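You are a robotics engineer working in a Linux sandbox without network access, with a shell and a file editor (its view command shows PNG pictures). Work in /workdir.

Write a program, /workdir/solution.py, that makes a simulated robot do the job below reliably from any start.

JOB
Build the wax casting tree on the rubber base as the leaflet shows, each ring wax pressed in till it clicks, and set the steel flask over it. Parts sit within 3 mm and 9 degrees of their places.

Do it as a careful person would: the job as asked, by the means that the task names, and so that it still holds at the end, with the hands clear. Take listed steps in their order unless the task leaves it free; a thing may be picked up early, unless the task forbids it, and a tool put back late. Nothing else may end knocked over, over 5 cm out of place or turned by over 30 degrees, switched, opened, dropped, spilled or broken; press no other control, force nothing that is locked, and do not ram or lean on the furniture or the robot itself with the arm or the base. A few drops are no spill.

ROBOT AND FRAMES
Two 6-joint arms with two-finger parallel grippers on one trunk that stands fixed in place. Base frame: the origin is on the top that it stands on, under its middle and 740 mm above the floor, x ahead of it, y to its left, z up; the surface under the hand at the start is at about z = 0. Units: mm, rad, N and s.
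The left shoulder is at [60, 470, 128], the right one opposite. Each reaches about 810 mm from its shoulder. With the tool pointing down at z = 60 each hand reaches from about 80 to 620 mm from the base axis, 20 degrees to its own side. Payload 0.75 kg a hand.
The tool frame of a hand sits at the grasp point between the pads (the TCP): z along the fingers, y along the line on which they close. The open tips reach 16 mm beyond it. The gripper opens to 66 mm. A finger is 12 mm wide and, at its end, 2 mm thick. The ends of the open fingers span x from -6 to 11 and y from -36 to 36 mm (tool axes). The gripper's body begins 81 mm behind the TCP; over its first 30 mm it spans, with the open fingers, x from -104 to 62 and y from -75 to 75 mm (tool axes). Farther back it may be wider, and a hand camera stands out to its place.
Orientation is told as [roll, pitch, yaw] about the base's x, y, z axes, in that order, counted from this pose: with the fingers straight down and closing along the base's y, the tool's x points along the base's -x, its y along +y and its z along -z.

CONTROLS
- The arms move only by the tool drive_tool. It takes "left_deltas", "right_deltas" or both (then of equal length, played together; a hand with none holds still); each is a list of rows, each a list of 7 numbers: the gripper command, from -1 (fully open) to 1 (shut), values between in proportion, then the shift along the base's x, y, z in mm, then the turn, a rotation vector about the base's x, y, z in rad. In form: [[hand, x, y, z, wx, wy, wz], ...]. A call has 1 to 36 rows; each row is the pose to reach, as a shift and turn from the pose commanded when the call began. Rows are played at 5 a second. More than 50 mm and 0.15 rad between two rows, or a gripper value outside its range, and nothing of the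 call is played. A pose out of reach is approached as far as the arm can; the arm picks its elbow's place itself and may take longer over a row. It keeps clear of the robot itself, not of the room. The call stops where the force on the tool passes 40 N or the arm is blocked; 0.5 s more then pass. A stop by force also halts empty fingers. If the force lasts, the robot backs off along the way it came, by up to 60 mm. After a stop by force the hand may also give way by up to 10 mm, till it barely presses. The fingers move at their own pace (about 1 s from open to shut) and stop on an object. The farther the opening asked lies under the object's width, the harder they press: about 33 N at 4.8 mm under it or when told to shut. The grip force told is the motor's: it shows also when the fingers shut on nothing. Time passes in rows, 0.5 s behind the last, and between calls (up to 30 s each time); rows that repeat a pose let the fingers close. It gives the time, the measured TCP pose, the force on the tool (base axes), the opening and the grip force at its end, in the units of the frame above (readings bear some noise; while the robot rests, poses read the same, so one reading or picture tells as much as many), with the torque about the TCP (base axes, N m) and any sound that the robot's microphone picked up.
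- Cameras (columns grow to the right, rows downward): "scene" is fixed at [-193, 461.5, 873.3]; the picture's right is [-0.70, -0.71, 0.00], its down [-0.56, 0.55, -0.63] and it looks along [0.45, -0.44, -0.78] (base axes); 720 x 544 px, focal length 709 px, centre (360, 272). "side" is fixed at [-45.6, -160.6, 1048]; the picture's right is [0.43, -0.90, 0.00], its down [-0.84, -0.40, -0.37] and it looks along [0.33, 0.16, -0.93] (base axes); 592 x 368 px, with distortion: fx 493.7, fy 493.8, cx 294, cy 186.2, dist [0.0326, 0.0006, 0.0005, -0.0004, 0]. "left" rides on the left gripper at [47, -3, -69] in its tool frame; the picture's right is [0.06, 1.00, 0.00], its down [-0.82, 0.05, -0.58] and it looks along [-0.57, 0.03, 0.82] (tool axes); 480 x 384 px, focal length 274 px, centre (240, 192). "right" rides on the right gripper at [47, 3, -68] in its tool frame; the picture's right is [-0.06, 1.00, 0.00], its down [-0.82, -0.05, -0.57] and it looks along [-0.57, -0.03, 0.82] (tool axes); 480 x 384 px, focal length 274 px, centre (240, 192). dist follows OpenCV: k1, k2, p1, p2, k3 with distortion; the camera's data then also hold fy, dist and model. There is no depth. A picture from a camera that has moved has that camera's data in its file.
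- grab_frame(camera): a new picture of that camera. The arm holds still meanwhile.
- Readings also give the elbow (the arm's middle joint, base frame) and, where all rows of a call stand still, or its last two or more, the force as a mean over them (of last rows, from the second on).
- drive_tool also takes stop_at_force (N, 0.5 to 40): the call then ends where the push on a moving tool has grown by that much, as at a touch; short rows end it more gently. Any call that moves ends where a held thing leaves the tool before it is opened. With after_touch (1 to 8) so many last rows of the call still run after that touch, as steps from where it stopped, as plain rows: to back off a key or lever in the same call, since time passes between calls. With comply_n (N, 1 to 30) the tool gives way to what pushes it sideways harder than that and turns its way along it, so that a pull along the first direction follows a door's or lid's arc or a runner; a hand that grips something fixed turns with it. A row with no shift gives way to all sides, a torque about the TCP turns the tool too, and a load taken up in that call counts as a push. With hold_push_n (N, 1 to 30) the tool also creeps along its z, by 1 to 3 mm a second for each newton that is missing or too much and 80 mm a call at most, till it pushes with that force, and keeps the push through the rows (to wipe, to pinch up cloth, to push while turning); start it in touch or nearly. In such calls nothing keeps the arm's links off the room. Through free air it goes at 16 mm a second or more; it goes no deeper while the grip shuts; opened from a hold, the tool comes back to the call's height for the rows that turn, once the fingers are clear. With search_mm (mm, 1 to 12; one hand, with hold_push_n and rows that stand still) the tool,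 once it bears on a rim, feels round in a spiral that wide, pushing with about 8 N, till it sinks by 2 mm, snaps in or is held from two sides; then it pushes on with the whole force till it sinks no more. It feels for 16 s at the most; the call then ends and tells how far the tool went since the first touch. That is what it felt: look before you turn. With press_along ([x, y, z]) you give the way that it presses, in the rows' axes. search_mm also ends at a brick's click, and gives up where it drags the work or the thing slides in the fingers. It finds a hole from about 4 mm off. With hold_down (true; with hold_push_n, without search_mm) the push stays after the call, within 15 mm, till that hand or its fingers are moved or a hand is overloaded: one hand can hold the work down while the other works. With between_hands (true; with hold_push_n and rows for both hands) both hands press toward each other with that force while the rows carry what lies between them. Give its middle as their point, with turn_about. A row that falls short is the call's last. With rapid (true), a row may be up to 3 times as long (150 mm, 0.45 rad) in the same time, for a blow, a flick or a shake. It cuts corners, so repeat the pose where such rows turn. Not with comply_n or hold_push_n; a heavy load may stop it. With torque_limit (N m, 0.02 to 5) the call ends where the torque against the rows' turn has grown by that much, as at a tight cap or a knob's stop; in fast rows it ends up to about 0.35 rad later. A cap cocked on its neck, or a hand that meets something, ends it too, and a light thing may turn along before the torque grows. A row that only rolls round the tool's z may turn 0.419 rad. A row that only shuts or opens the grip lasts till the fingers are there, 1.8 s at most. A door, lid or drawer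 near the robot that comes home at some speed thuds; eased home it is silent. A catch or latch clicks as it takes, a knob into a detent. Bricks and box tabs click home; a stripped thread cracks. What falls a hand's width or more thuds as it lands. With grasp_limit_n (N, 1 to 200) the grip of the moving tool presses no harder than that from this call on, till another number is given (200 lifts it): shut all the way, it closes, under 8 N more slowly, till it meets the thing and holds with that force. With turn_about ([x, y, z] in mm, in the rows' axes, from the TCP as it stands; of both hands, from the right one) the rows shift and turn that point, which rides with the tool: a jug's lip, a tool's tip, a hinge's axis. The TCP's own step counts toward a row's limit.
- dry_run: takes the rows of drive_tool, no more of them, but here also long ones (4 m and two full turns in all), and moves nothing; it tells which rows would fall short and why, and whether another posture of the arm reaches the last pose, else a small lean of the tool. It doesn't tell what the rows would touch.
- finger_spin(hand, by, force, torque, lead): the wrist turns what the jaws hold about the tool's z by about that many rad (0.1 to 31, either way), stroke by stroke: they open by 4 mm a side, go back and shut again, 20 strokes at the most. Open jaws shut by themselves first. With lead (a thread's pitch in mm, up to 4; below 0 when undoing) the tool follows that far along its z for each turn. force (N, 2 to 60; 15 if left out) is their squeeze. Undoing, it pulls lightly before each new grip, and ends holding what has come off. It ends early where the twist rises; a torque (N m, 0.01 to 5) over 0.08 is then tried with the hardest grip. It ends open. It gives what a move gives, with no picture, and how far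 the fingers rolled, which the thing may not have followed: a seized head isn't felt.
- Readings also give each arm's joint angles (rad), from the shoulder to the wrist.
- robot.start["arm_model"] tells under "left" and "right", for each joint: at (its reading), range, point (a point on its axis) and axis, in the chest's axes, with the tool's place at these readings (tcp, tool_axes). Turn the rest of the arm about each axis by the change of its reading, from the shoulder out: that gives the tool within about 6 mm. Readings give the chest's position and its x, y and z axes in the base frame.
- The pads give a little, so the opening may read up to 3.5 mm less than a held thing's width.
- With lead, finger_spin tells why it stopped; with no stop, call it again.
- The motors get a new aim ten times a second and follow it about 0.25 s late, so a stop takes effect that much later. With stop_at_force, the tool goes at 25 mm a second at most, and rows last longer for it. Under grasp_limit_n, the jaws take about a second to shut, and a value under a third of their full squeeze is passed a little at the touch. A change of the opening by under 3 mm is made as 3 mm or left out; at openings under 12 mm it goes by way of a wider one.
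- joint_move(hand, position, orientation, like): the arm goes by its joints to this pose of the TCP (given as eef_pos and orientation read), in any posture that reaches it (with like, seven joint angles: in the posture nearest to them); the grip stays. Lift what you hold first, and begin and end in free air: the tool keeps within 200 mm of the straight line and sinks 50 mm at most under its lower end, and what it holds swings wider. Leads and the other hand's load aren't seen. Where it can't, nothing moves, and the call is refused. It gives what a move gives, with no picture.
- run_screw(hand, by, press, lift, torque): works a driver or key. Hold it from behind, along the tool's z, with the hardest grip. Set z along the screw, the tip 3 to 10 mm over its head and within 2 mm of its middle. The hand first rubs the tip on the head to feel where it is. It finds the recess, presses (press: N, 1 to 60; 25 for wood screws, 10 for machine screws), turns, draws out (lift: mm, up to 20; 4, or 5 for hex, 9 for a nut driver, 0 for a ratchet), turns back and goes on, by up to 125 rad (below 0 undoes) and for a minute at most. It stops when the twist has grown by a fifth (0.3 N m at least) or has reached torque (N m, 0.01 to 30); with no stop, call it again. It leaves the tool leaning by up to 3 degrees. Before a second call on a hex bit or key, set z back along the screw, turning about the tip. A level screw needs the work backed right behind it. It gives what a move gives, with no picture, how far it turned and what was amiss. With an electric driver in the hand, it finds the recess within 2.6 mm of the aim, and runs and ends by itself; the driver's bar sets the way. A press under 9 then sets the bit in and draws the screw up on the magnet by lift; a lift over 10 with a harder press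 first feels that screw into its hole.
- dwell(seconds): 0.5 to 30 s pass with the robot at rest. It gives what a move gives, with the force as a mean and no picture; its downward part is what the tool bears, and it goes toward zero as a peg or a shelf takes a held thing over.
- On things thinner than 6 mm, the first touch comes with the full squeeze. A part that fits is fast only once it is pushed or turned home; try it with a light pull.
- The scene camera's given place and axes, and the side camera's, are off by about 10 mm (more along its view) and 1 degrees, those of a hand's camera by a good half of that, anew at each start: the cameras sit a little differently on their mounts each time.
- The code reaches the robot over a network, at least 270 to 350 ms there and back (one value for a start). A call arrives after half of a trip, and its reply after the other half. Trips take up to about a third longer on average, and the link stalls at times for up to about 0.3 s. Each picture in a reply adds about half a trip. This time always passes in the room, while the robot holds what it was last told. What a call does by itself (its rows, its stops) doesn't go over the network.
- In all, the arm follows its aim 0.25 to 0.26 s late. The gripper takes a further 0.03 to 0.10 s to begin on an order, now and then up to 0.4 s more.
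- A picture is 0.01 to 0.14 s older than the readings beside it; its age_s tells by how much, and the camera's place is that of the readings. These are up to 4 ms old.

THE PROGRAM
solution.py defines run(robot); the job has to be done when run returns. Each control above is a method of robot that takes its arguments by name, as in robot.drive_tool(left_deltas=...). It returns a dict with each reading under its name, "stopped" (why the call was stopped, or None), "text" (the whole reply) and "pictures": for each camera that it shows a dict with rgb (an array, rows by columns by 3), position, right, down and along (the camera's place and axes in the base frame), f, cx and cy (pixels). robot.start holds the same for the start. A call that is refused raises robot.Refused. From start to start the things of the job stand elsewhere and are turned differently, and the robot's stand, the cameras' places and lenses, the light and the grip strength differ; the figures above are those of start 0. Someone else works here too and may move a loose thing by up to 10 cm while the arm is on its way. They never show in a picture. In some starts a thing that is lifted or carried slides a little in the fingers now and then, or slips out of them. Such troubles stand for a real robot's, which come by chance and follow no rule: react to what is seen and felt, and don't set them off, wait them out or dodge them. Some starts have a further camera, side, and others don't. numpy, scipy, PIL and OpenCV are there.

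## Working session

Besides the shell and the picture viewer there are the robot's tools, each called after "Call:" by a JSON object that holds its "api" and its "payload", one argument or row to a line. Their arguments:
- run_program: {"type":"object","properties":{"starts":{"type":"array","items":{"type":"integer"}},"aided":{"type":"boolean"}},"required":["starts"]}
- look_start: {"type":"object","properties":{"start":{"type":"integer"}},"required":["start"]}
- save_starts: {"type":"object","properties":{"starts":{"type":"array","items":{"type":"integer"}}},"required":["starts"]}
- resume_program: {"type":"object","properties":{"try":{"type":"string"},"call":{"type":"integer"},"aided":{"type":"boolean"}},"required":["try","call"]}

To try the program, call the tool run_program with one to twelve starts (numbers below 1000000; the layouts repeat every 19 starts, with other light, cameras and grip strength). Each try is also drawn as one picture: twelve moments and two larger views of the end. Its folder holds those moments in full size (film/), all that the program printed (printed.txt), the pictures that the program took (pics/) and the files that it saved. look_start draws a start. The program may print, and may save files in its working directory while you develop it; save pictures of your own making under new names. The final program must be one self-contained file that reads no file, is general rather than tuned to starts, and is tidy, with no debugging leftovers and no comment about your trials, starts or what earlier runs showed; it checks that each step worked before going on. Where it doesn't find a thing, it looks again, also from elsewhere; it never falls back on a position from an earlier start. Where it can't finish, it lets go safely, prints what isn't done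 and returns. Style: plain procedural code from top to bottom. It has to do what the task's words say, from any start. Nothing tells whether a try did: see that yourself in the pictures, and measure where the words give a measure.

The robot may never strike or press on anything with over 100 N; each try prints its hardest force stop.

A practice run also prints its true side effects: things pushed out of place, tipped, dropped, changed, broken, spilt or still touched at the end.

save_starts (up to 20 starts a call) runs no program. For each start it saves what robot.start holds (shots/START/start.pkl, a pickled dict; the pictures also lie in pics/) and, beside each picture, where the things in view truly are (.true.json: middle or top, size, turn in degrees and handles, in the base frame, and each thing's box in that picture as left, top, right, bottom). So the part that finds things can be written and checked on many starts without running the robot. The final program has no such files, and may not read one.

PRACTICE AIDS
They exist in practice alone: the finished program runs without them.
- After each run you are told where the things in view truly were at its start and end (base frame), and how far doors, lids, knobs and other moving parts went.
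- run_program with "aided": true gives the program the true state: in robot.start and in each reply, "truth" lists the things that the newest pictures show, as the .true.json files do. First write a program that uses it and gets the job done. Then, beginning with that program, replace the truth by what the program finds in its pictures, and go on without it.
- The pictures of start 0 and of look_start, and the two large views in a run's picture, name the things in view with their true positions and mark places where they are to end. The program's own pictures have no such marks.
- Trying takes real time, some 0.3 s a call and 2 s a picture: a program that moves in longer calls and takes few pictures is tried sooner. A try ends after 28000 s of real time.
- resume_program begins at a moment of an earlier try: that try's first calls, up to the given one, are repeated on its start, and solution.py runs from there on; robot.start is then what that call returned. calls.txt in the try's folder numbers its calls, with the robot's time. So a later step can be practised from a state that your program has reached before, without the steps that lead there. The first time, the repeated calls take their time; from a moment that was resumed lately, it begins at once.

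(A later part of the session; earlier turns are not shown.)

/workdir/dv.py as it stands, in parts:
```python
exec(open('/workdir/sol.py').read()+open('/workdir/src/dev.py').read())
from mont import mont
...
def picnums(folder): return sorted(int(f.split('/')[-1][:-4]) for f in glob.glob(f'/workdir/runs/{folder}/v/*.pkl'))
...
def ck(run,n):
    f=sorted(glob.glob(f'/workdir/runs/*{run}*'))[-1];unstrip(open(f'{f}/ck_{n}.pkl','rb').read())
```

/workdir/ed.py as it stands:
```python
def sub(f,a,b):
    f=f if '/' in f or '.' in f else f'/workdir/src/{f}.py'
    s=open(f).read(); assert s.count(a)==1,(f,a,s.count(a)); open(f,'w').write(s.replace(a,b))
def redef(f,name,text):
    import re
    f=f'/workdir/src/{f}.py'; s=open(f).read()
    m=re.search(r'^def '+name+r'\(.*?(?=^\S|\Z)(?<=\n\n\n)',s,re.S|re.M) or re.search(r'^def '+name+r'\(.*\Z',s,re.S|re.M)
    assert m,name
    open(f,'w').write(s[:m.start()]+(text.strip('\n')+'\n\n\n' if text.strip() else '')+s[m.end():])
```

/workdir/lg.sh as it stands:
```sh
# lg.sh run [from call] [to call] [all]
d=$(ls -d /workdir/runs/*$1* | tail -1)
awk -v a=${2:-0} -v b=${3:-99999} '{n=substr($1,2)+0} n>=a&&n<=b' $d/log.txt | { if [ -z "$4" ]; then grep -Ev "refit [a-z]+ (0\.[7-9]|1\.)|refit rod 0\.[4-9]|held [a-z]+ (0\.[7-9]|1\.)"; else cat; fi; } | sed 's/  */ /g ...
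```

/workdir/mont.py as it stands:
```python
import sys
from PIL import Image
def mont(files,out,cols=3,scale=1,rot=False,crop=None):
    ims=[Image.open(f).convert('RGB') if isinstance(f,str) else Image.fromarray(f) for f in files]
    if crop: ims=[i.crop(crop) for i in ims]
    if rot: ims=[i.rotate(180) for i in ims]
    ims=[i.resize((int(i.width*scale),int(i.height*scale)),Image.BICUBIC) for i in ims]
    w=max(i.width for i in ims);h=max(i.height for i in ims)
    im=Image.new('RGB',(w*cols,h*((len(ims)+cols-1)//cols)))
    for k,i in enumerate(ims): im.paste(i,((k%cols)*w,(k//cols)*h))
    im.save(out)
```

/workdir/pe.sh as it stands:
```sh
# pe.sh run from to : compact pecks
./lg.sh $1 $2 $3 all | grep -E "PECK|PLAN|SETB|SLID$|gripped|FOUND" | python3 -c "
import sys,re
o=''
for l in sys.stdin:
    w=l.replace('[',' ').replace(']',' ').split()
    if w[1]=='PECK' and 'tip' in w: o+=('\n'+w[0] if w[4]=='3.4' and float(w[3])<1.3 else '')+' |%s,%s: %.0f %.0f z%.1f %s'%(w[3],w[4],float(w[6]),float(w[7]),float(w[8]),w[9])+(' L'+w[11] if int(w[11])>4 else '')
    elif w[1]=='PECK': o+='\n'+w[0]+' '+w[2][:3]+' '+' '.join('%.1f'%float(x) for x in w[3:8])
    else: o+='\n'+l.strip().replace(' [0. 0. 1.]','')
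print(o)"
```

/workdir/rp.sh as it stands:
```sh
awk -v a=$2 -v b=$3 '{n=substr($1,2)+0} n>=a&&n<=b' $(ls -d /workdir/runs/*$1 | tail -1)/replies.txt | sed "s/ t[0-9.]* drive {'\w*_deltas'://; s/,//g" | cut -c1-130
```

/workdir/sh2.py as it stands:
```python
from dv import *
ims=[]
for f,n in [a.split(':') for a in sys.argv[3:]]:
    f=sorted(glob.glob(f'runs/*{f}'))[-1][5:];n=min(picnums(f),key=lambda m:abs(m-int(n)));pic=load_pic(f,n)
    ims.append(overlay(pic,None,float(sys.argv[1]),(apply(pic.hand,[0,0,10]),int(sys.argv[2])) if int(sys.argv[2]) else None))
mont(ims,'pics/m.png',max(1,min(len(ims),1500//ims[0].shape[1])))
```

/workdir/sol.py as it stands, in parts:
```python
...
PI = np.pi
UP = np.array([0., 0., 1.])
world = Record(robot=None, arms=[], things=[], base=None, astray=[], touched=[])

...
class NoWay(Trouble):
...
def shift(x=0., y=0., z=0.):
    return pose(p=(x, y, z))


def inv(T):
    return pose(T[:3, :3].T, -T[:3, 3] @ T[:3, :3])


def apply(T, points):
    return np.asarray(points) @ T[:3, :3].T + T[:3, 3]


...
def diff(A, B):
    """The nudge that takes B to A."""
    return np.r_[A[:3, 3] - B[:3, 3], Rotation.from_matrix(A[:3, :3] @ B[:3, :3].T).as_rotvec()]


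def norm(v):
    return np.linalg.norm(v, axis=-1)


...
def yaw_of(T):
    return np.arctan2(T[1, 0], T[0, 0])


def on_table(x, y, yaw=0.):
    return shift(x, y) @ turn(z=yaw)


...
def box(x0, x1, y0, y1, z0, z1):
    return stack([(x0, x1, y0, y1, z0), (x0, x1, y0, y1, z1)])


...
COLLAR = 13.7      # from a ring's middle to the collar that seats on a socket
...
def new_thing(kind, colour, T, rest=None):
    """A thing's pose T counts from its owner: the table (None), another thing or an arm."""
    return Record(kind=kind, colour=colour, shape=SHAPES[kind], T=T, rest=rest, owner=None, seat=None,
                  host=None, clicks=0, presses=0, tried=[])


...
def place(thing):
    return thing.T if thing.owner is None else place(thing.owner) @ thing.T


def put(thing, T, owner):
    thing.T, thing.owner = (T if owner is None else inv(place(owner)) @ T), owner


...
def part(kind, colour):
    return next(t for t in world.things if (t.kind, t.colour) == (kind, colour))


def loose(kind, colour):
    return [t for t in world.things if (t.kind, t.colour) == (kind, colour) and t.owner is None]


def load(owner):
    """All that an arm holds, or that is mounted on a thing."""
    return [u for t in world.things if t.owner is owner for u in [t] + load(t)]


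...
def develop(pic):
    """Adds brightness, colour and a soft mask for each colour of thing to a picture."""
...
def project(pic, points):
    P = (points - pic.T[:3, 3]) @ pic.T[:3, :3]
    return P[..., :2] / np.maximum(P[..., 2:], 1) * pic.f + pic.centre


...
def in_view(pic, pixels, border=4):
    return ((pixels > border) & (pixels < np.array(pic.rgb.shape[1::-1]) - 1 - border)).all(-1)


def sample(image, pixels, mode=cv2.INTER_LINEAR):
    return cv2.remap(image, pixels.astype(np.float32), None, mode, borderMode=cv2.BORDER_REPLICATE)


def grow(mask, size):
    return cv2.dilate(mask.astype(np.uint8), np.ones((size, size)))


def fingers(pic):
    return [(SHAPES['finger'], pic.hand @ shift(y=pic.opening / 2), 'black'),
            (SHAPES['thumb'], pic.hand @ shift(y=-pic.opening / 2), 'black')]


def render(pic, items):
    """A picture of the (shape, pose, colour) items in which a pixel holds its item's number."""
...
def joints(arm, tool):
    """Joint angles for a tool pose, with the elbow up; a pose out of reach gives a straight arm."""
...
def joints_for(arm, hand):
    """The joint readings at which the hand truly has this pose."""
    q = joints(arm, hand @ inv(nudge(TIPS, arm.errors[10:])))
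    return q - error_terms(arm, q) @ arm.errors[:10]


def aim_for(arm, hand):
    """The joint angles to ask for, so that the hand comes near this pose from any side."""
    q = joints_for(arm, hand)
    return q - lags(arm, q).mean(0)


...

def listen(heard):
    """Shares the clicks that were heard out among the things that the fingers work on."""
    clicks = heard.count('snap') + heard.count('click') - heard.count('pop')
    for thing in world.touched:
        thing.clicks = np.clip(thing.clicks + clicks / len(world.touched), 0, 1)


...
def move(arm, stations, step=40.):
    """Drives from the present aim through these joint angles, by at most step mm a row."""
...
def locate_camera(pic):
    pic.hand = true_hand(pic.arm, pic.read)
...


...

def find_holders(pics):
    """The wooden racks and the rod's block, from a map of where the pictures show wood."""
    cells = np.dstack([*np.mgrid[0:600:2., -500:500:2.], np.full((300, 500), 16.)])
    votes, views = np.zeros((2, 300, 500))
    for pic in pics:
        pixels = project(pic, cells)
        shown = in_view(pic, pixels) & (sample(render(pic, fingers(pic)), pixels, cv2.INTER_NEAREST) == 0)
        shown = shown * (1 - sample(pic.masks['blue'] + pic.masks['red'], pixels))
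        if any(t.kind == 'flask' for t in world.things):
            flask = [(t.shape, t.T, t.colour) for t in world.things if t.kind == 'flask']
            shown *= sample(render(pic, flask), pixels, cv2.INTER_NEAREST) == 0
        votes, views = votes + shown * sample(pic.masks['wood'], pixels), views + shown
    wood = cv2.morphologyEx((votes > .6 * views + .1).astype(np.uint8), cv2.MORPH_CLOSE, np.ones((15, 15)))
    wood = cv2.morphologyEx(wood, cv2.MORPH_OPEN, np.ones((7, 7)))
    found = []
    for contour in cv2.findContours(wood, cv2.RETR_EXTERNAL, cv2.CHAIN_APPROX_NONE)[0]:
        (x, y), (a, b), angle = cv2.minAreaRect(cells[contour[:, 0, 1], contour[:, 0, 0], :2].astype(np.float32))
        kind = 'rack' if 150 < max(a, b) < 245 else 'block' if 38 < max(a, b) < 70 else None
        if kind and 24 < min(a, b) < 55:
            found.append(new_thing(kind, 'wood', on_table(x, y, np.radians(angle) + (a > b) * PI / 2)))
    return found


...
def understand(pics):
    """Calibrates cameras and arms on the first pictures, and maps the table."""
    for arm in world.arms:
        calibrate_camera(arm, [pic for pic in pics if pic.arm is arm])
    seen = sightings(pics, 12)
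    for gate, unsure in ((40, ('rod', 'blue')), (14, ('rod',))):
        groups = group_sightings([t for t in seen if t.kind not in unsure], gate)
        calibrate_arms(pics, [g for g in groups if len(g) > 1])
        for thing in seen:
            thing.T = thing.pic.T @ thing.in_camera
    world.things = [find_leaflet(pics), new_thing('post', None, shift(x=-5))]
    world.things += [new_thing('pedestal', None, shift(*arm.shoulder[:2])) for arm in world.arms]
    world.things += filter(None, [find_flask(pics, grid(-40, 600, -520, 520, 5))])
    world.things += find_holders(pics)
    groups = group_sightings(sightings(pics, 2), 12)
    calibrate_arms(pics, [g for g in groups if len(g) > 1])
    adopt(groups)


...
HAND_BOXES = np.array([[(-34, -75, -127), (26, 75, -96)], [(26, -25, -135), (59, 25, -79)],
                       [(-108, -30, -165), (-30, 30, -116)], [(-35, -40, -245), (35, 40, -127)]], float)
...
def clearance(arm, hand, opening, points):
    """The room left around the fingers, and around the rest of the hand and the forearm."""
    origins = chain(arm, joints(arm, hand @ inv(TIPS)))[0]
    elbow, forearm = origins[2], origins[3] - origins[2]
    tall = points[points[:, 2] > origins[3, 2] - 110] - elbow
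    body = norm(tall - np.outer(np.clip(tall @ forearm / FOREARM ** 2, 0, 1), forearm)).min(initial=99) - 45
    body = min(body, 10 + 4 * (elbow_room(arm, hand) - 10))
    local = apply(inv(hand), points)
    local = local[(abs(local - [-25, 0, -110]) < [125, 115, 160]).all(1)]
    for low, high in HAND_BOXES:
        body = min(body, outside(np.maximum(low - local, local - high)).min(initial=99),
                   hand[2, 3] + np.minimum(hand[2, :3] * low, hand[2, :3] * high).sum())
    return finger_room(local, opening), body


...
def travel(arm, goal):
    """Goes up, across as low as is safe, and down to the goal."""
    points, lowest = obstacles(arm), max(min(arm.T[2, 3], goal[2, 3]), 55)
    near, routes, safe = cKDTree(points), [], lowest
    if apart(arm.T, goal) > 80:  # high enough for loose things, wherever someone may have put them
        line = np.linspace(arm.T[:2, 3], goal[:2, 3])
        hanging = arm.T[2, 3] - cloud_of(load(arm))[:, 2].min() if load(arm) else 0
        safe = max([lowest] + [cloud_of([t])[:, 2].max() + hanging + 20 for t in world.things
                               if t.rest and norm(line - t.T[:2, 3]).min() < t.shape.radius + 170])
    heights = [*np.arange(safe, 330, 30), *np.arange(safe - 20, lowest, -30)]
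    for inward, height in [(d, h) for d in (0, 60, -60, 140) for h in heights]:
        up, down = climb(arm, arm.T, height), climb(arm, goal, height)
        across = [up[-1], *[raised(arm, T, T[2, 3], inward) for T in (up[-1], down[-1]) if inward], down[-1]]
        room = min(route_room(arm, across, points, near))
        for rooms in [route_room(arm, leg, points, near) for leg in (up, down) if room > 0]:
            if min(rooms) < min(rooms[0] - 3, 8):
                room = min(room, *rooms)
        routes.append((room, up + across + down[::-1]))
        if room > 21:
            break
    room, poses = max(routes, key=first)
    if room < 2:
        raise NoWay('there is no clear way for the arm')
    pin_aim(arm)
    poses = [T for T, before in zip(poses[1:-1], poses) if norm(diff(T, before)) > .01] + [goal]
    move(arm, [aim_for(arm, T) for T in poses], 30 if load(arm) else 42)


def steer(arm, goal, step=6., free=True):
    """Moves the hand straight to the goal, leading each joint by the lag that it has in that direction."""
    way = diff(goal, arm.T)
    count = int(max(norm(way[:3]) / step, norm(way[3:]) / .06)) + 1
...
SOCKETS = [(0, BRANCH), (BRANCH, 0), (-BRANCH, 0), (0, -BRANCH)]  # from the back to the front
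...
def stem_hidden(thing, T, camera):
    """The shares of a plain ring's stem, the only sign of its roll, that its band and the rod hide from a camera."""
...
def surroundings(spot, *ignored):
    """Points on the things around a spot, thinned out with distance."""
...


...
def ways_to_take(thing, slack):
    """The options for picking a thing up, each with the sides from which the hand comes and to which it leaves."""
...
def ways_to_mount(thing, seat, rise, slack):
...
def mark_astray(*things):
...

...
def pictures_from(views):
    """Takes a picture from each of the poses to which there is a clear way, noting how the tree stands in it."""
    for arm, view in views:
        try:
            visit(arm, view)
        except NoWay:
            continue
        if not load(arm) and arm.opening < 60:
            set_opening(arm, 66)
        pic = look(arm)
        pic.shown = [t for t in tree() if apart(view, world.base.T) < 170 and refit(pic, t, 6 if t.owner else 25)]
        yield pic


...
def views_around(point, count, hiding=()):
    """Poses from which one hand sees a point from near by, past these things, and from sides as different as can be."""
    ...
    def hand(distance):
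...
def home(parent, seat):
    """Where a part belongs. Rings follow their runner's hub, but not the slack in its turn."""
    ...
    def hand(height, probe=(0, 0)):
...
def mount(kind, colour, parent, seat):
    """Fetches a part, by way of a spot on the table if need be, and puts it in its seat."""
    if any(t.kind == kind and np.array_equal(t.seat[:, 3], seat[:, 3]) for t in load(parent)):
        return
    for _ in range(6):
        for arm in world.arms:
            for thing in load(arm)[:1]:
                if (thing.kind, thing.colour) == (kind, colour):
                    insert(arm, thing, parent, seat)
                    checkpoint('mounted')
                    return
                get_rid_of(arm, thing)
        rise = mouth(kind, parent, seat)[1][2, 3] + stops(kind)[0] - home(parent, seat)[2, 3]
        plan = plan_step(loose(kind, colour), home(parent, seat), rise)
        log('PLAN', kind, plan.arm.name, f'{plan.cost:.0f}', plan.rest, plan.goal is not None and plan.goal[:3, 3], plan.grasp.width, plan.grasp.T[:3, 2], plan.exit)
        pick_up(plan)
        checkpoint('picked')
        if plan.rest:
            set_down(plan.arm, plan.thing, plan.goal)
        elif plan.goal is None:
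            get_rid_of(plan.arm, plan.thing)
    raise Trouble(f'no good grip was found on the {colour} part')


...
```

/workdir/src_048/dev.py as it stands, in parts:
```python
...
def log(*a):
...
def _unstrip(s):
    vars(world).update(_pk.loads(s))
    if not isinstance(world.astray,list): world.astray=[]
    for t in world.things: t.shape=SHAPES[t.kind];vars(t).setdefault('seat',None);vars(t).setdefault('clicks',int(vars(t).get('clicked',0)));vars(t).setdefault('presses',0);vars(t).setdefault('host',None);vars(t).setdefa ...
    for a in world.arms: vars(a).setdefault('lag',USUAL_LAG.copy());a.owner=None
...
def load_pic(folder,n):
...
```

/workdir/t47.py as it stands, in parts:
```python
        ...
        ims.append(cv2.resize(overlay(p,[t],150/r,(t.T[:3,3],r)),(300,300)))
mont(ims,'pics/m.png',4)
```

View /workdir/runs/049_start141/film.png

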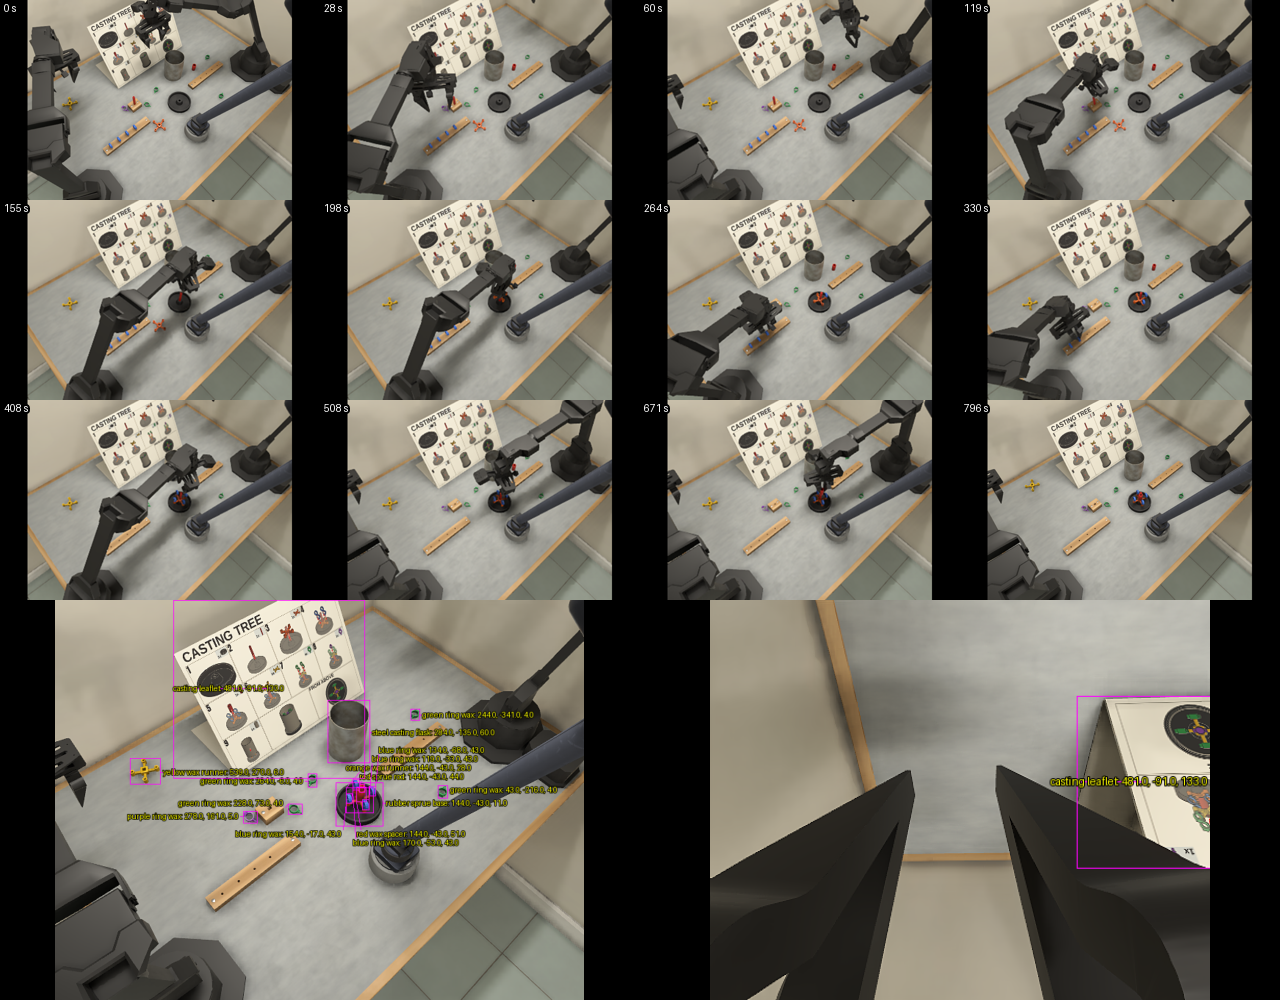

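```bash
cd /workdir && ./rp.sh 049_start141 363 376 | cut -c1-200; ./py - <<'E'
from dv import *
f='049_start141'
print([n for n in picnums(f) if n>355]); print(sorted(int(x.split('_')[-1][:-4]) for x in glob.glob(f'runs/{f}/ck_*'))[-9:])
n=sorted(int(x.split('_')[-1][:-4]) for x in glob.glob(f'runs/{f}/ck_*'))[-7]
ck(f,n);a=world.arms[0];print(a.T, joints(a,a.read), a.reply['left_elbow'],a.reply['text'][:900])
for lo,hi in HAND_BOXES: print(apply(a.T,box(*np.array([lo,hi]).T.ravel()).reshape(-1,3)).max(0))
for arm,v in views_around(np.array([539,270,15.]),4,load(world.base)): print(v[:3,3],v[:3,2],v[:3,0],joints_for(arm,v), max(apply(v,box(*c.T.ravel()).reshape(-1,3))[:,0].max() for c in HAND_BOXES))
print([ (t.kind,t.T[:3,3]) for t in world.things if t.kind=='leaflet'])
E
```

```text
#363 10} [486.0 314.8 202.9] F[-12.8 4.9 -6.2] o35.5 g0.1 
#364 2} [486.3 314.7 203.1] F[-7.6 1.7 -2.2] o65.6 g0.0 
#366 4} [533.4 268.8 130.6] F[-13.9 5.8 -2.1] o65.6 g0.1 
#368 14} [550.6 307.6 114.0] F[1.0 2.0 6.2] o65.6 g0.1 {'stopped': 'stopped in row 11 (left hand): the force on the tool passed it
#369 8} [551.3 302.3 154.9] F[1.4 -0.9 -5.8] o65.6 g0.1 
#370 t715.9 joint {} [548.9 305.7 162.1] F[-18.7 2.1 -3.2] o65.6 g0.1 
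#371 12} [488.7 310.8 196.0] F[16.0 -4.6 3.7] o65.6 g0.1 
#373 4} [535.1 268.3 131.6] F[-13.0 4.5 -2.2] o65.6 g0.1 
#375 14} [550.9 302.8 114.4] F[12.9 -0.7 5.2] o65.6 g0.0 {'stopped': 'stopped in row 11 (left hand): the force on the tool passed 
#376 8} [551.2 301.5 162.2] F[-6.3 -0.3 -4.9] o65.6 g0.0 
[359, 361, 365, 367, 372, 374, 379, 381, 386, 388, 393, 395, 400, 402, 407, 409]
[355, 361, 368, 375, 382, 389, 396, 403, 410]
[[  0.04   0.95  -0.31 534.5 ]
 [  0.9   -0.17  -0.4  312.32]
 [ -0.43  -0.27  -0.86  91.68]
 [  0.     0.     0.     1.  ]] [-0.13  0.75  0.9  -0.52  1.7   1.53] [305.9, 437.9, 306.8] time: 712.4
left_eef_pos: [550.6, 307.6, 114.0]
left_orientation: [-0.241, -0.508, -1.614]
left_ft_force: [1.0, 2.0, 6.2]
left_torque: [-0.35, -1.35, 0.6]
left_opening: 65.6
left_finger_force: 0.1
left_joint angles: [0.129, 0.749, 0.0, 0.901, 0.517, 1.702, -1.536]
left_elbow: [305.9, 437.9, 306.8]
right_eef_pos: [347.4, -455.5, 255.9]
right_orientation: [0.019, -0.012, 0.042]
right_ft_force: [0.9, 0.8, -0.8]
right_torque: [0.03, -0.1, -0.02]
right_opening: 27.9
right_finger_force: 0.0
right_joint angles: [0.037, -0.241, 0.0, 1.738, 0.019, 1.634, -0.005]
right_elbow: [46.2, -471.0, 434.1]
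left joints allow a turn about the tool's z of: [1.571, -4.538]
chest position: [-0.1, -0.0, 128.1]
chest axes: [[1.0, 0.0, 0.0002], [0.0, 1.0, 0.0], [-0.0002, 0.0, 1.0]]
stops so far: 1, the hardest at 50 N
stopped in row 11 (left hand): the force on the tool passed its limit at 50 N (the readings are f
[646.35 398.78 235.86]
[602.65 423.38 203.67]
[613.35 355.83 288.43]
[650.32 447.94 328.78]
[539.   327.98  83.84] [-0.   -0.64 -0.76] [ 0.    0.76 -0.64] [-0.    0.51  1.41 -0.8   1.24  1.82] 614.0
[455.31 221.68 129.73] [ 0.56  0.32 -0.76] [-0.66 -0.38 -0.64] [-0.84  0.27  1.64  0.7   1.13 -1.65] 477.13249571782137
[539. 270. 105.] [-0.  0. -1.] [ 1. -0. -0.] [-0.39  0.59  1.05 -0.06  1.45  2.75] 598.0
[472.05 308.65 106.78] [ 0.56 -0.32 -0.76] [-0.66  0.38 -0.64] [-0.3  -0.02  2.13 -0.46  0.32  0.56] 493.8697621992743
[('leaflet', array([380., -90.,   0.]))]
```

```bash
cd /workdir && cat > t51.py <<'E'
from dv import *
ims=[]
for f in sys.argv[1:]:
    ns=picnums(f)[:20];pics=[load_pic(f,n) for n in ns];ck(f,46)
    cells=np.dstack([*np.mgrid[1000:-300:-4.,800:-800:-4.],np.zeros((325,400))]);acc=[]
    for p in pics:
        p.arm=[a for a in world.arms if a.name==p.arm.name][0];locate_camera(p)
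        u=project(p,cells);ok=in_view(p,u)&(sample(grow(render(p,fingers(p)),15),u,cv2.INTER_NEAREST)==0)&(apply(inv(p.T),cells)[...,2]>10)
        acc.append(np.where(ok[...,None],sample(p.rgb,u),np.nan))
    im=np.nan_to_num(np.nanmedian(acc,0)).astype(np.uint8).copy()
    for x in (600,700,800): im[(1000-x)//4,::4]=(255,0,0)
    for y in (-600,600): im[::4,(800-y)//4]=(255,0,0)
    cv2.putText(im,f,(3,14),0,.5,(255,255,0),1);ims.append(im)
mont(ims,'pics/m.png',3)
E
./py t51.py 049_start141 049_start140 049_start144 049_start145 049_start148 049_start143 2>/dev/null
```

```text
(no output)
```

View /workdir/pics/m.png

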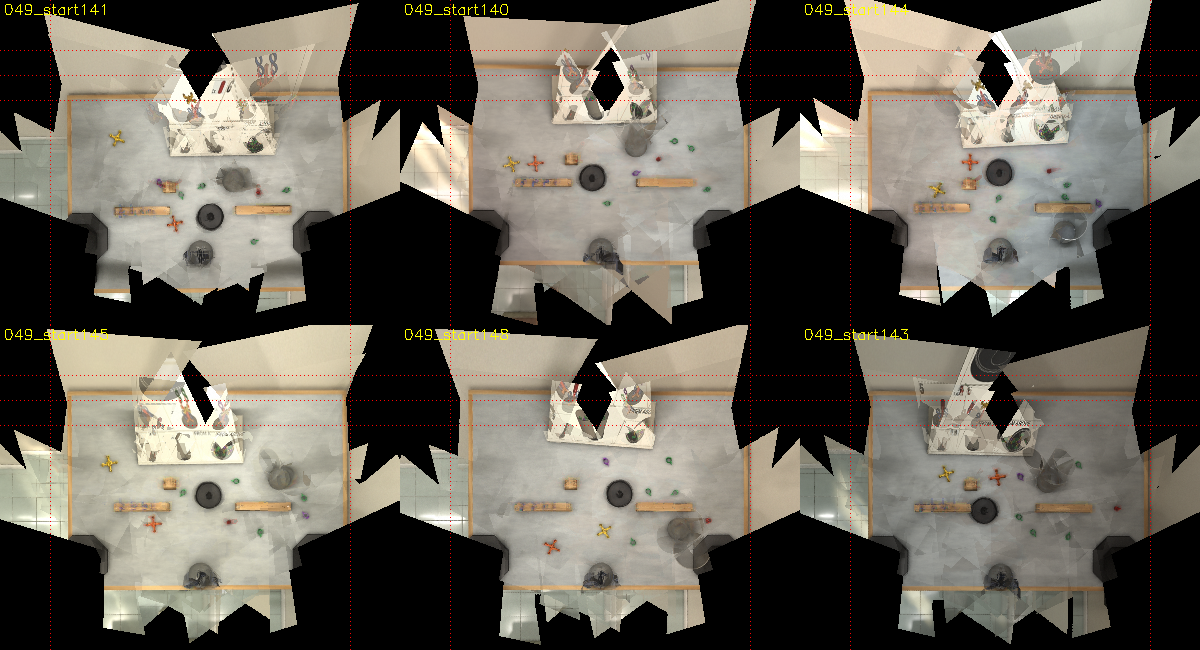

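```bash
cd /workdir && ./py - <<'E'
from ed import *
redef('p4','find_holders','''def wood_share(pics, cells):
    """For each of these points, the share of the pictures that show wood there."""
    votes, views = np.zeros((2, *cells.shape[:2]))
    flask = [(t.shape, t.T, t.colour) for t in world.things if t.kind == 'flask']
    for pic in pics:
        pixels = project(pic, cells)
        shown = in_view(pic, pixels) & (sample(render(pic, fingers(pic) + flask), pixels, cv2.INTER_NEAREST) == 0)
        shown = shown * (1 - sample(pic.masks['blue'] + pic.masks['red'], pixels))
        votes, views = votes + shown * sample(pic.masks['wood'], pixels), views + shown
    return votes / (views + .17)


def find_back_wall(pics):
    """How far ahead the table ends with its wooden edging; a wall may stand right behind it."""
    cells = np.dstack([*np.mgrid[520:900:4., -480:480:8.], np.zeros((95, 120))])
    wood = wood_share(pics, cells).mean(1)
    return cells[(wood > (wood.min() + wood.max()) / 2).argmax(), 0, 0] + 18


def find_holders(pics):
    """The wooden racks and the rod's block, from a map of where the pictures show wood."""
    cells = np.dstack([*np.mgrid[0:600:2., -500:500:2.], np.full((300, 500), 16.)])
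    wood = cv2.morphologyEx((wood_share(pics, cells) > .6).astype(np.uint8), cv2.MORPH_CLOSE, np.ones((15, 15)))
    wood = cv2.morphologyEx(wood, cv2.MORPH_OPEN, np.ones((7, 7)))
    found = []
    for contour in cv2.findContours(wood, cv2.RETR_EXTERNAL, cv2.CHAIN_APPROX_NONE)[0]:
        (x, y), (a, b), angle = cv2.minAreaRect(cells[contour[:, 0, 1], contour[:, 0, 0], :2].astype(np.float32))
        kind = 'rack' if 150 < max(a, b) < 245 else 'block' if 38 < max(a, b) < 70 else None
        if kind and 24 < min(a, b) < 55:
            found.append(new_thing(kind, 'wood', on_table(x, y, np.radians(angle) + (a > b) * PI / 2)))
    return found
''')
sub('p4','''    world.things += find_holders(pics)
''','''    world.things += find_holders(pics)
    world.back_wall = find_back_wall(pics)
''')
sub('p1','base=None, astray=[], touched=[])','base=None, back_wall=None, astray=[], touched=[], bumps=[])')
sub('p5','''                   hand[2, 3] + np.minimum(hand[2, :3] * low, hand[2, :3] * high).sum())
''','''                   hand[2, 3] + np.minimum(hand[2, :3] * low, hand[2, :3] * high).sum(),
                   world.back_wall - hand[0, 3] - np.maximum(hand[0, :3] * low, hand[0, :3] * high).sum())
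    for T in world.bumps:  # where a hand was stopped on its way, something unseen may stand
        body = min(body, 11 + norm(diff(hand, T) * [1, 1, 1, 150, 150, 150]) / 6)
''')
sub('p5','''    move(arm, [aim_for(arm, T) for T in poses], 30 if load(arm) else 42)
''','''    try:
        move(arm, [aim_for(arm, T) for T in poses], 30 if load(arm) else 42)
    except Trouble:
        world.bumps += [] if has_lost_hold(arm) else [arm.T, goal]
        raise
''')
sub('p3','''def listen(''','''def has_lost_hold(arm):
    return any(arm.opening < max(thing.width - 3, 1.2) or 'left the tool' in str(arm.reply['stopped'])
               for thing in load(arm)[:1])


def listen(''')
sub('p8','''        for thing in load(arm)[:1]:
            if arm.opening < max(thing.width - 3, 1.2) or 'left the tool' in str(arm.reply['stopped']):
                put(thing, place(thing), None)
                mark_astray(thing)
''','''        if has_lost_hold(arm):
            thing = load(arm)[0]
            put(thing, place(thing), None)
            mark_astray(thing)
''')
sub('p7','''    for arm, view in views:
        try:
''','''    for arm, view in views:
        if min(clearance(arm, view, 66, surroundings(view[:2, 3], *load(arm), *world.astray))) < 14:
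            continue
        try:
''')
s=open('src/dev.py').read()
s=s.replace("    vars(world).update(_pk.loads(s))\n","    world.back_wall=735;world.bumps=[];vars(world).update(_pk.loads(s))\n");open('src/dev.py','w').write(s)
E
python3 build.py dev full; cat > t52.py <<'E'
from dv import *
o=[]
for f in sorted(glob.glob('runs/04[4689]_*')):
    f=f[5:]
    if not glob.glob(f'runs/{f}/ck_46.pkl'): continue
    pics=[load_pic(f,n) for n in picnums(f)[:20]];ck(f,46)
    for p in pics:
        p.arm=[a for a in world.arms if a.name==p.arm.name][0];locate_camera(p);develop(p)
    cells = np.dstack([*np.mgrid[520:900:4., -480:480:8.], np.zeros((95, 120))]);w=wood_share(pics,cells).mean(1)
    x=find_back_wall(pics);k=int((x-18-520)/4)
    o.append('%s %.0f(%.2f<%.2f/%.2f)'%(f[-3:],x-part('rod','red').T[0,3],w[:max(k-3,1)].max(),w[k:k+4].max(),w.max()))
print(' '.join(o))
E
./py t52.py
```

```text
t57 383(0.03<0.59/0.59) t58 379(0.03<0.62/0.62) t59 381(0.03<0.57/0.57) t61 385(0.03<0.62/0.62) t62 383(0.02<0.64/0.64) t64 382(0.03<0.63/0.63) t67 380(0.04<0.57/0.57) t70 379(0.03<0.61/0.61) t73 380(0.04<0.62/0.62) t75 380(0.02<0.58/0.58) 106 381(0.03<0.53/0.53) 108 378(0.03<0.61/0.61) 109 381(0.02<0.61/0.61) 110 379(0.02<0.63/0.63) 111 380(0.03<0.62/0.62) 112 377(0.02<0.59/0.59) 113 381(0.02<0.61/0.61) 114 387(0.03<0.59/0.59) 115 379(0.03<0.60/0.61) 116 378(0.03<0.57/0.57) 117 380(0.06<0.58/0.59) 118 385(0.03<0.61/0.61) 119 382(0.04<0.64/0.64) 122 379(0.03<0.54/0.54) 123 380(0.03<0.63/0.63) 124 379(0.03<0.64/0.64) 126 380(0.03<0.63/0.63) 130 378(0.03<0.63/0.63) 131 376(0.02<0.58/0.58) 132 382(0.03<0.60/0.60) 136 379(0.02<0.57/0.57) 140 382(0.03<0.65/0.65) 141 376(0.03<0.51/0.51) 142 380(0.03<0.62/0.62) 143 379(0.03<0.62/0.62) 144 381(0.04<0.55/0.55) 145 380(0.04<0.64/0.64) 146 383(0.02<0.63/0.63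) 147 382(0.02<0.59/0.59) 148 379(0.04<0.62/0.62) 149 380(0.03<0.63/0.63)
```

```bash
cd /workdir && for s in 144 145; do grep -h "SETBACK" runs/049_start$s/log.txt | cut -c1-90; done; ./pe.sh 049_start144 100 420 | cut -c1-150 | head -50
```

```text
#155 SETBACK the blue ring does not show where it was 
#200 SETBACK the blue ring does not show where it was 
#305 SETBACK the fingers did not get around the blue ring 
#349 SETBACK the blue ring cannot be mounted the way that it is held 
#672 SETBACK test drop 
#171 SETBACK the blue ring does not show where it was 
#230 SETBACK the blue ring does not show where it was 
#284 SETBACK the blue ring does not show where it was 
#304 SETBACK the blue ring does not show where it was 
#477 SETBACK the fingers did not close on the blue ring 
#495 SETBACK the blue ring does not show where it was 
#899 SETBACK test drop 

#104 PLAN blue left 12 None [334.61 -4.45 47.97] 7.2 [-0.48 0. -0.88]
#113 gripped blue 7.0 4.3 [-0.37 -0.32 -0.97 -0.16 -0.05 -0.12]
#123 |0.3,3.4: 1 -1 z-3.0 t0 |0.3,5.4: -0 -1 z-4.9 t-0
#128 PLAN blue left 26 None [301.03 -20.34 47.8 ] 7.2 [0.25 -0. -0.97]
#137 gripped blue 6.8 5.8 [-0.17 -0.56 -1.47 0.09 -0.21 -0. ]
#148 |0.3,3.4: 0 -1 z-3.0 t-0 |0.3,5.4: 1 -0 z-3.8 t-0 |0.3,6.9: 2 -0 z-4.8 t-0
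#155 SETBACK the blue ring does not show where it was
#172 FOUND blue None False [295.13 -33.37 14.86] [0.91 0.01 0.41]
#172 PLAN blue left 28 None [297.92 -23.5 46.98] 7.2 [0.25 -0. -0.97]
#182 gripped blue 6.8 6.8 [-0.04 -0.25 -0.95 0.04 -0.08 0.09]
#193 |0.3,3.4: -1 -1 z-1.7 t-1 |0.3,5.4: -0 -1 z-3.1 t-1 |0.3,7.4: 1 -0 z-4.0 t-1
#200 SETBACK the blue ring does not show where it was
#216 FOUND blue lying False [292.02 -100.79 4. ] [0. 1. 0.]
#216 PLAN blue left 27 None [300.5 -20.61 47.98] 7.2 [0.25 -0. -0.97]
#225 gripped blue 6.5 28.3 [-0.86 0.22 -1.08 0.14 -0.1 -0.03]
#238 |0.3,3.4: 0 0 z-2.3 t1 |0.3,5.4: 1 0 z-4.6 t1
#243 PLAN blue right 32 lying [360. -320. 4.] 21.3 [0. -1. 0.]
#256 gripped blue 21.1 7.4 [0.22 -0.11 0.12 0.1 -0.07 0.19]
#265 PLAN blue right 29 None [318.33 30.96 47.63] 21.3 [-0. -0.81 -0.58]
#274 gripped blue 21.1 8.6 [0.2 0.03 0.26 -0.22 0.29 -0.35]
#285 |0.3,3.4: 0 -1 z-3.4 t0 |0.3,5.3: 0 -1 z-4.0 t1 |0.3,6.6: 0 -1 z-6.1 t1
#292 PLAN blue right 122 None [281.28 11.29 47.31] 7.2 [-0.48 0. -0.88] [-0.3 -0.52 0.8 ]
#305 SETBACK the fingers did not get around the blue ring
#310 PLAN blue right 129 None [282.24 13.86 48.22] 7.2 [-0.48 0. -0.88] [-0. -0.6 0.8]
#323 gripped blue 6.5 22.3 [1.48 0.3 3.81 -0.27 0.31 -0.57]
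#337 |0.3,3.4: -4 1 z-1.4 t-1
#344 |0.3,3.4: -0 -1 z-2.2 t-0 |0.3,5.4: -0 -2 z-3.0 t-0 |0.3,7.4: -2 -2 z-3.0 t-0
#349 SETBACK the blue ring cannot be mounted the way that it is held
#359 FOUND blue lying [216.7 -80.89 4. ]
#364 PLAN blue right 29 None [283.63 15.11 47.26] 21.3 [-0. -0.81 -0.58]
#376 gripped blue 21.3 5.8 [1.03 0.42 -0.09 0.01 0.27 -0.3 ]
#387 |0.3,3.4: 0 -0 z-2.9 t1 |0.3,5.4: 0 -1 z-4.1 t1 |0.3,6.6: 0 -1 z-6.3 t1
#407 gripped blue 6.8 8.3 [0.43 -1.01 0.83 0.05 -0.19 0.06]
```

```bash
cd /workdir; ./pe.sh 049_start145 95 310 | cut -c1-150; ./rp.sh 049_start144 146 156; ./lg.sh 049_start144 138 156 all | grep -E "SEAT|held" | cut -c1-100; ./py sh2.py 2 75 049_start144:148 049_start144:152 049_start144:155 049_start144:197 049_start144:200 049_start145:168 049_start145:171 049_start145:227 049_start145:230 049_start145:281
```

```text
#96 gripped runner 22.5 33.1 [0.58 -0.02 -1.13 -0.28 0.17 0.09]
#109 run -0.5 0.5 -6.7 0.2 0.3
#115 PLAN blue left 12 None [345.91 -41.08 47.65] 7.2 [-0.48 0. -0.88]
#124 gripped blue 6.5 14.6 [-0.86 -0.96 -1.5 0.13 -0.09 -0.01]
#136 |0.3,3.4: 0 -1 z-1.0 t3 |0.3,5.4: -1 0 z-4.8 t0
#141 PLAN blue left 23 None [310.19 -55.91 46.64] 7.2 [0.25 -0. -0.97]
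#150 gripped blue 6.8 13.6 [0.16 -0.75 -1.46 0.01 -0.13 -0.01]
#164 |0.3,3.4: 1 -1 z-4.1 t-0 |0.3,4.6: 2 0 z-3.6 t-0 |0.3,6.3: 2 -0 z-5.7 t-0
#171 SETBACK the blue ring does not show where it was
#188 FOUND blue None False [305.59 -78.37 26.63] [0.88 0.01 -0.48]
#188 PLAN blue left 24 None [308.98 -57.45 47.07] 7.2 [0.25 -0. -0.97]
#198 gripped blue 7.0 5.0 [0.48 0.09 -1. 0.27 -0.11 0.24]
#212 |0.3,3.4: 1 -1 z-2.2 t0 |0.3,5.4: 1 -1 z-2.3 t0 |0.3,7.4: 2 1 z-2.6 t0
#223 |0.3,3.4: 1 -2 z-3.6 t-1 |0.3,5.1: 1 -3 z-3.5 t-1 |0.3,6.9: 1 -2 z-3.6 t-1
#230 SETBACK the blue ring does not show where it was
#247 FOUND blue None False [289.89 -60.75 16.68] [0.54 0.84 0.04]
#247 PLAN blue left 24 None [310.08 -57.63 49.07] 7.2 [0.25 -0. -0.97]
#257 gripped blue 6.5 17.0 [-0.17 0.11 -1.05 -0.07 -0.25 -0.14]
#268 |0.3,3.4: 3 -1 z-5.6 t8 |1.3,3.4: 2 0 z-4.2 t8 |2.3,3.4: 2 -0 z-3.7 t8
#279 |0.3,3.4: 0 -1 z-3.8 t-0 |0.3,4.9: 1 -1 z-4.5 t-0
#284 SETBACK the blue ring does not show where it was
#301 FOUND blue None False [325.57 -61.58 12.77] [0.02 0.86 -0.5 ]
#301 PLAN blue right 80 None False 7.2 [-0.87 0. 0.5 ]
#304 SETBACK the blue ring does not show where it was
#146 3} [301.0 -14.0 78.0] F[9.5 -16.2 -1.3] o6.2 g28.5 
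#147 5} [299.9 -13.7 72.6] F[0.5 -0.9 4.8] o6.2 g28.5 
#149 4} [300.5 -15.0 71.7] F[-6.7 10.7 1.3] o6.2 g28.5 
#151 4} [300.2 -15.5 70.7] F[0.4 -3.5 6.4] o6.2 g29.0 
#153 2} [299.4 -14.0 68.1] F[2.9 -2.1 4.7] o16.4 g0.1 
#154 15} [299.4 -13.8 119.6] F[0.4 -0.8 -5.7] o16.4 g0.0 
#156 8} [299.4 -13.8 151.8] F[0.1 0.4 -7.1] o16.4 g0.0 
#140 held blue 0.94 207 0.001 [-0.06 -0.17 0.21 1.14 0.19 1.03]
#142 held blue 0.92 212 0.055 [-0.09 -0.24 -0.05 1.34 1.5 0.73]
#144 held blue 0.84 211 0.049 [0.16 -0.21 -0.31 1.3 0.21 0.77]
#148 held blue 0.92 207 0.035 [0.16 -0.21 -0.04 1.2 0.07 0.82]
#150 held blue 0.88 209 0.052 [0.29 -0.21 -0.13 1.26 0.22 0.83]
#152 held blue 0.93 206 0.049 [0.32 -0.22 -0.17 1.1 0.25 1.02]
```

View /workdir/pics/m.png

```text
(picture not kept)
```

```bash
cd /workdir && cat > t53.py <<'E'
import glob,re,collections,sys
S=collections.defaultdict(lambda:[0,0,0,[]])
for f in sorted(glob.glob('runs/'+(sys.argv[1] if sys.argv[1:] else '04[34689]')+'_*/log.txt')):
    cur=None
    for l in open(f):
        w=l.replace('[',' ').replace(']',' ').split()
        if len(w)<2: continue
        if w[1]=='PLAN':
            cur=None
            if w[2] in('blue','green','purple') and w[5]=='None' and w[6]!='False':
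                cur=dict(k=(w[2],w[9],'%.2f %.2f'%(float(w[10])+0,float(w[11])+0)),p=0,c=w[4],n=w[0])
        if not cur: continue
        if w[1]=='PEEK': cur['p']+=1
        if cur['p'] and (w[1]=='SETBACK' or w[1:3]==['CHECKPOINT','mounted']):
            s=S[cur['k']];s[0]+=1;s[1]+=cur['p']
            if w[1]=='SETBACK': s[2]+=1;s[3].append(f[5:8]+'_'+f.split('start')[1][:-8]+cur['n']+'c'+cur['c'])
            cur=None
for k,v in sorted(S.items()): print(*k,'n',v[0],'pecks %.2f'%(v[1]/v[0]),'fail',v[2],*v[3])
E
python3 t53.py; cat > t54.py <<'E'
from dv import *
import dv
dv.log=lambda *a:None
for f,n,k in (('049_start144',128,1),('049_start145',141,1),('049_start144',243,2)):
    ck(f,n);r=part('runner','orange');seat=home(r,shift(*SOCKETS[k],12+COLLAR));print(f)
    for sl in (0,.5):
        P=[]
        for t in loose('blue','blue'):
            if not t.rest: continue
            tk=ways_to_take(t,sl);mo=ways_to_mount(t,seat,33,sl)
            P+=[(round(a.cost+b.cost),a.arm.name,a.grasp.width,a.grasp.T[:2,2].round(2).tolist(),stem_hidden(t,b.goal,b.goal@b.grasp.T@b.arm.camera).round(1).tolist(),round(yaw_of(inv(seat)@b.goal),1)) for a in tk for b in mo if a.arm is b.arm and np.array_equal(a.grasp.T,b.grasp.T)]
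        seen=set()
        for p in sorted(P):
            if str(p[1:]) not in seen and len(seen)<6: seen.add(str(p[1:]));print(' ',sl,*p)
E
./py t54.py
```

```text
blue 21.3 0.00 -0.25 n 9 pecks 1.00 fail 0
blue 21.3 0.00 -0.48 n 5 pecks 1.20 fail 0
blue 21.3 0.00 -0.61 n 9 pecks 1.44 fail 0
blue 21.3 0.00 -0.71 n 20 pecks 1.40 fail 0
blue 21.3 0.00 -0.81 n 22 pecks 1.27 fail 1 049_140#280c27
blue 21.3 0.00 0.00 n 3 pecks 1.33 fail 0
blue 21.3 0.00 0.25 n 33 pecks 1.00 fail 1 043_47#358c9
blue 21.3 0.00 0.48 n 4 pecks 1.25 fail 0
blue 21.3 0.00 0.61 n 2 pecks 1.00 fail 1 043_55#235c36
blue 21.3 0.00 0.71 n 3 pecks 1.33 fail 0
blue 7.2 -0.25 0.00 n 3 pecks 1.00 fail 0
blue 7.2 -0.48 0.00 n 56 pecks 1.09 fail 1 049_144#310c129
blue 7.2 0.00 0.00 n 5 pecks 1.40 fail 0
blue 7.2 0.25 0.00 n 27 pecks 1.59 fail 7 044_62#172c24 044_64#127c27 049_144#128c26 049_144#172c28 049_145#141c23 049_145#188c24 049_145#247c24
blue 7.2 0.48 0.00 n 13 pecks 1.46 fail 0
green 21.3 0.00 -0.61 n 3 pecks 1.33 fail 0
green 21.3 0.00 -0.71 n 10 pecks 1.00 fail 0
green 21.3 0.00 -0.81 n 176 pecks 1.07 fail 3 043_55#646c17 049_146#519c16 049_149#698c16
green 9.8 0.00 0.00 n 1 pecks 1.00 fail 0
purple 14 -0.48 0.00 n 1 pecks 1.00 fail 0
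purple 21.3 0.00 -0.61 n 5 pecks 1.00 fail 1 043_46#1088c22
purple 21.3 0.00 -0.71 n 1 pecks 1.00 fail 0
purple 21.3 0.00 -0.81 n 41 pecks 2.05 fail 7 043_46#622c21 043_46#813c21 043_46#984c21 044_73#668c22 044_75#667c19 046_111#684c21 049_149#883c22
049_start144
  0 26 left 7.2 [-0.25, 0.0] [0.8, 0.0] 3.1
  0 26 left 7.2 [0.25, -0.0] [0.8, 0.0] -0.0
  0 29 left 7.2 [-0.48, 0.0] [0.8, 0.0] 3.1
  0 29 left 7.2 [0.48, -0.0] [0.8, 0.0] -0.0
  0 34 left 21.3 [-0.0, -0.71] [0.7, 0.0] 3.1
  0 37 left 21.3 [-0.0, -0.61] [0.9, 0.0] 3.1
  0.5 18 left 7.2 [-0.48, 0.0] [0.0, 0.0] -1.6
  0.5 18 left 7.2 [0.48, 0.0] [0.0, 0.0] 1.6
  0.5 21 left 21.3 [0.0, 0.0] [0.5, 0.0] 1.6
  0.5 22 left 21.3 [-0.0, -0.0] [0.5, 0.0] -1.6
  0.5 25 left 7.2 [-0.25, 0.0] [0.8, 0.0] 3.1
  0.5 25 left 7.2 [0.25, -0.0] [0.8, 0.0] -0.0
049_start145
  0 23 left 7.2 [0.25, -0.0] [0.7, 0.0] -0.0
  0 24 left 7.2 [-0.25, 0.0] [0.7, 0.0] 3.1
  0 28 left 7.2 [-0.48, 0.0] [0.7, 0.0] 3.1
  0 28 left 7.2 [0.48, -0.0] [0.7, 0.0] -0.0
  0 34 left 21.3 [-0.0, -0.71] [0.7, 0.0] 3.1
  0 34 left 21.3 [0.0, 0.61] [0.8, 0.0] -0.0
  0.5 18 left 7.2 [-0.48, 0.0] [0.0, 0.0] -1.6
  0.5 18 left 7.2 [0.48, 0.0] [0.0, 0.0] 1.6
  0.5 21 left 21.3 [-0.0, -0.48] [0.0, 0.0] -3.0
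  0.5 21 left 21.3 [0.0, 0.48] [0.0, 0.0] 0.1
  0.5 22 left 7.2 [0.25, -0.0] [0.7, 0.0] -0.0
  0.5 23 left 7.2 [-0.25, 0.0] [0.7, 0.0] 3.1
049_start144
  0.5 32 right 21.3 [-0.0, -0.81] [0.4, 0.0] 3.1
  0.5 36 right 21.3 [-0.0, -0.81] [0.4, 0.0] -3.0
  0.5 43 right 21.3 [-0.0, -0.81] [0.4, 0.0] 3.0
```

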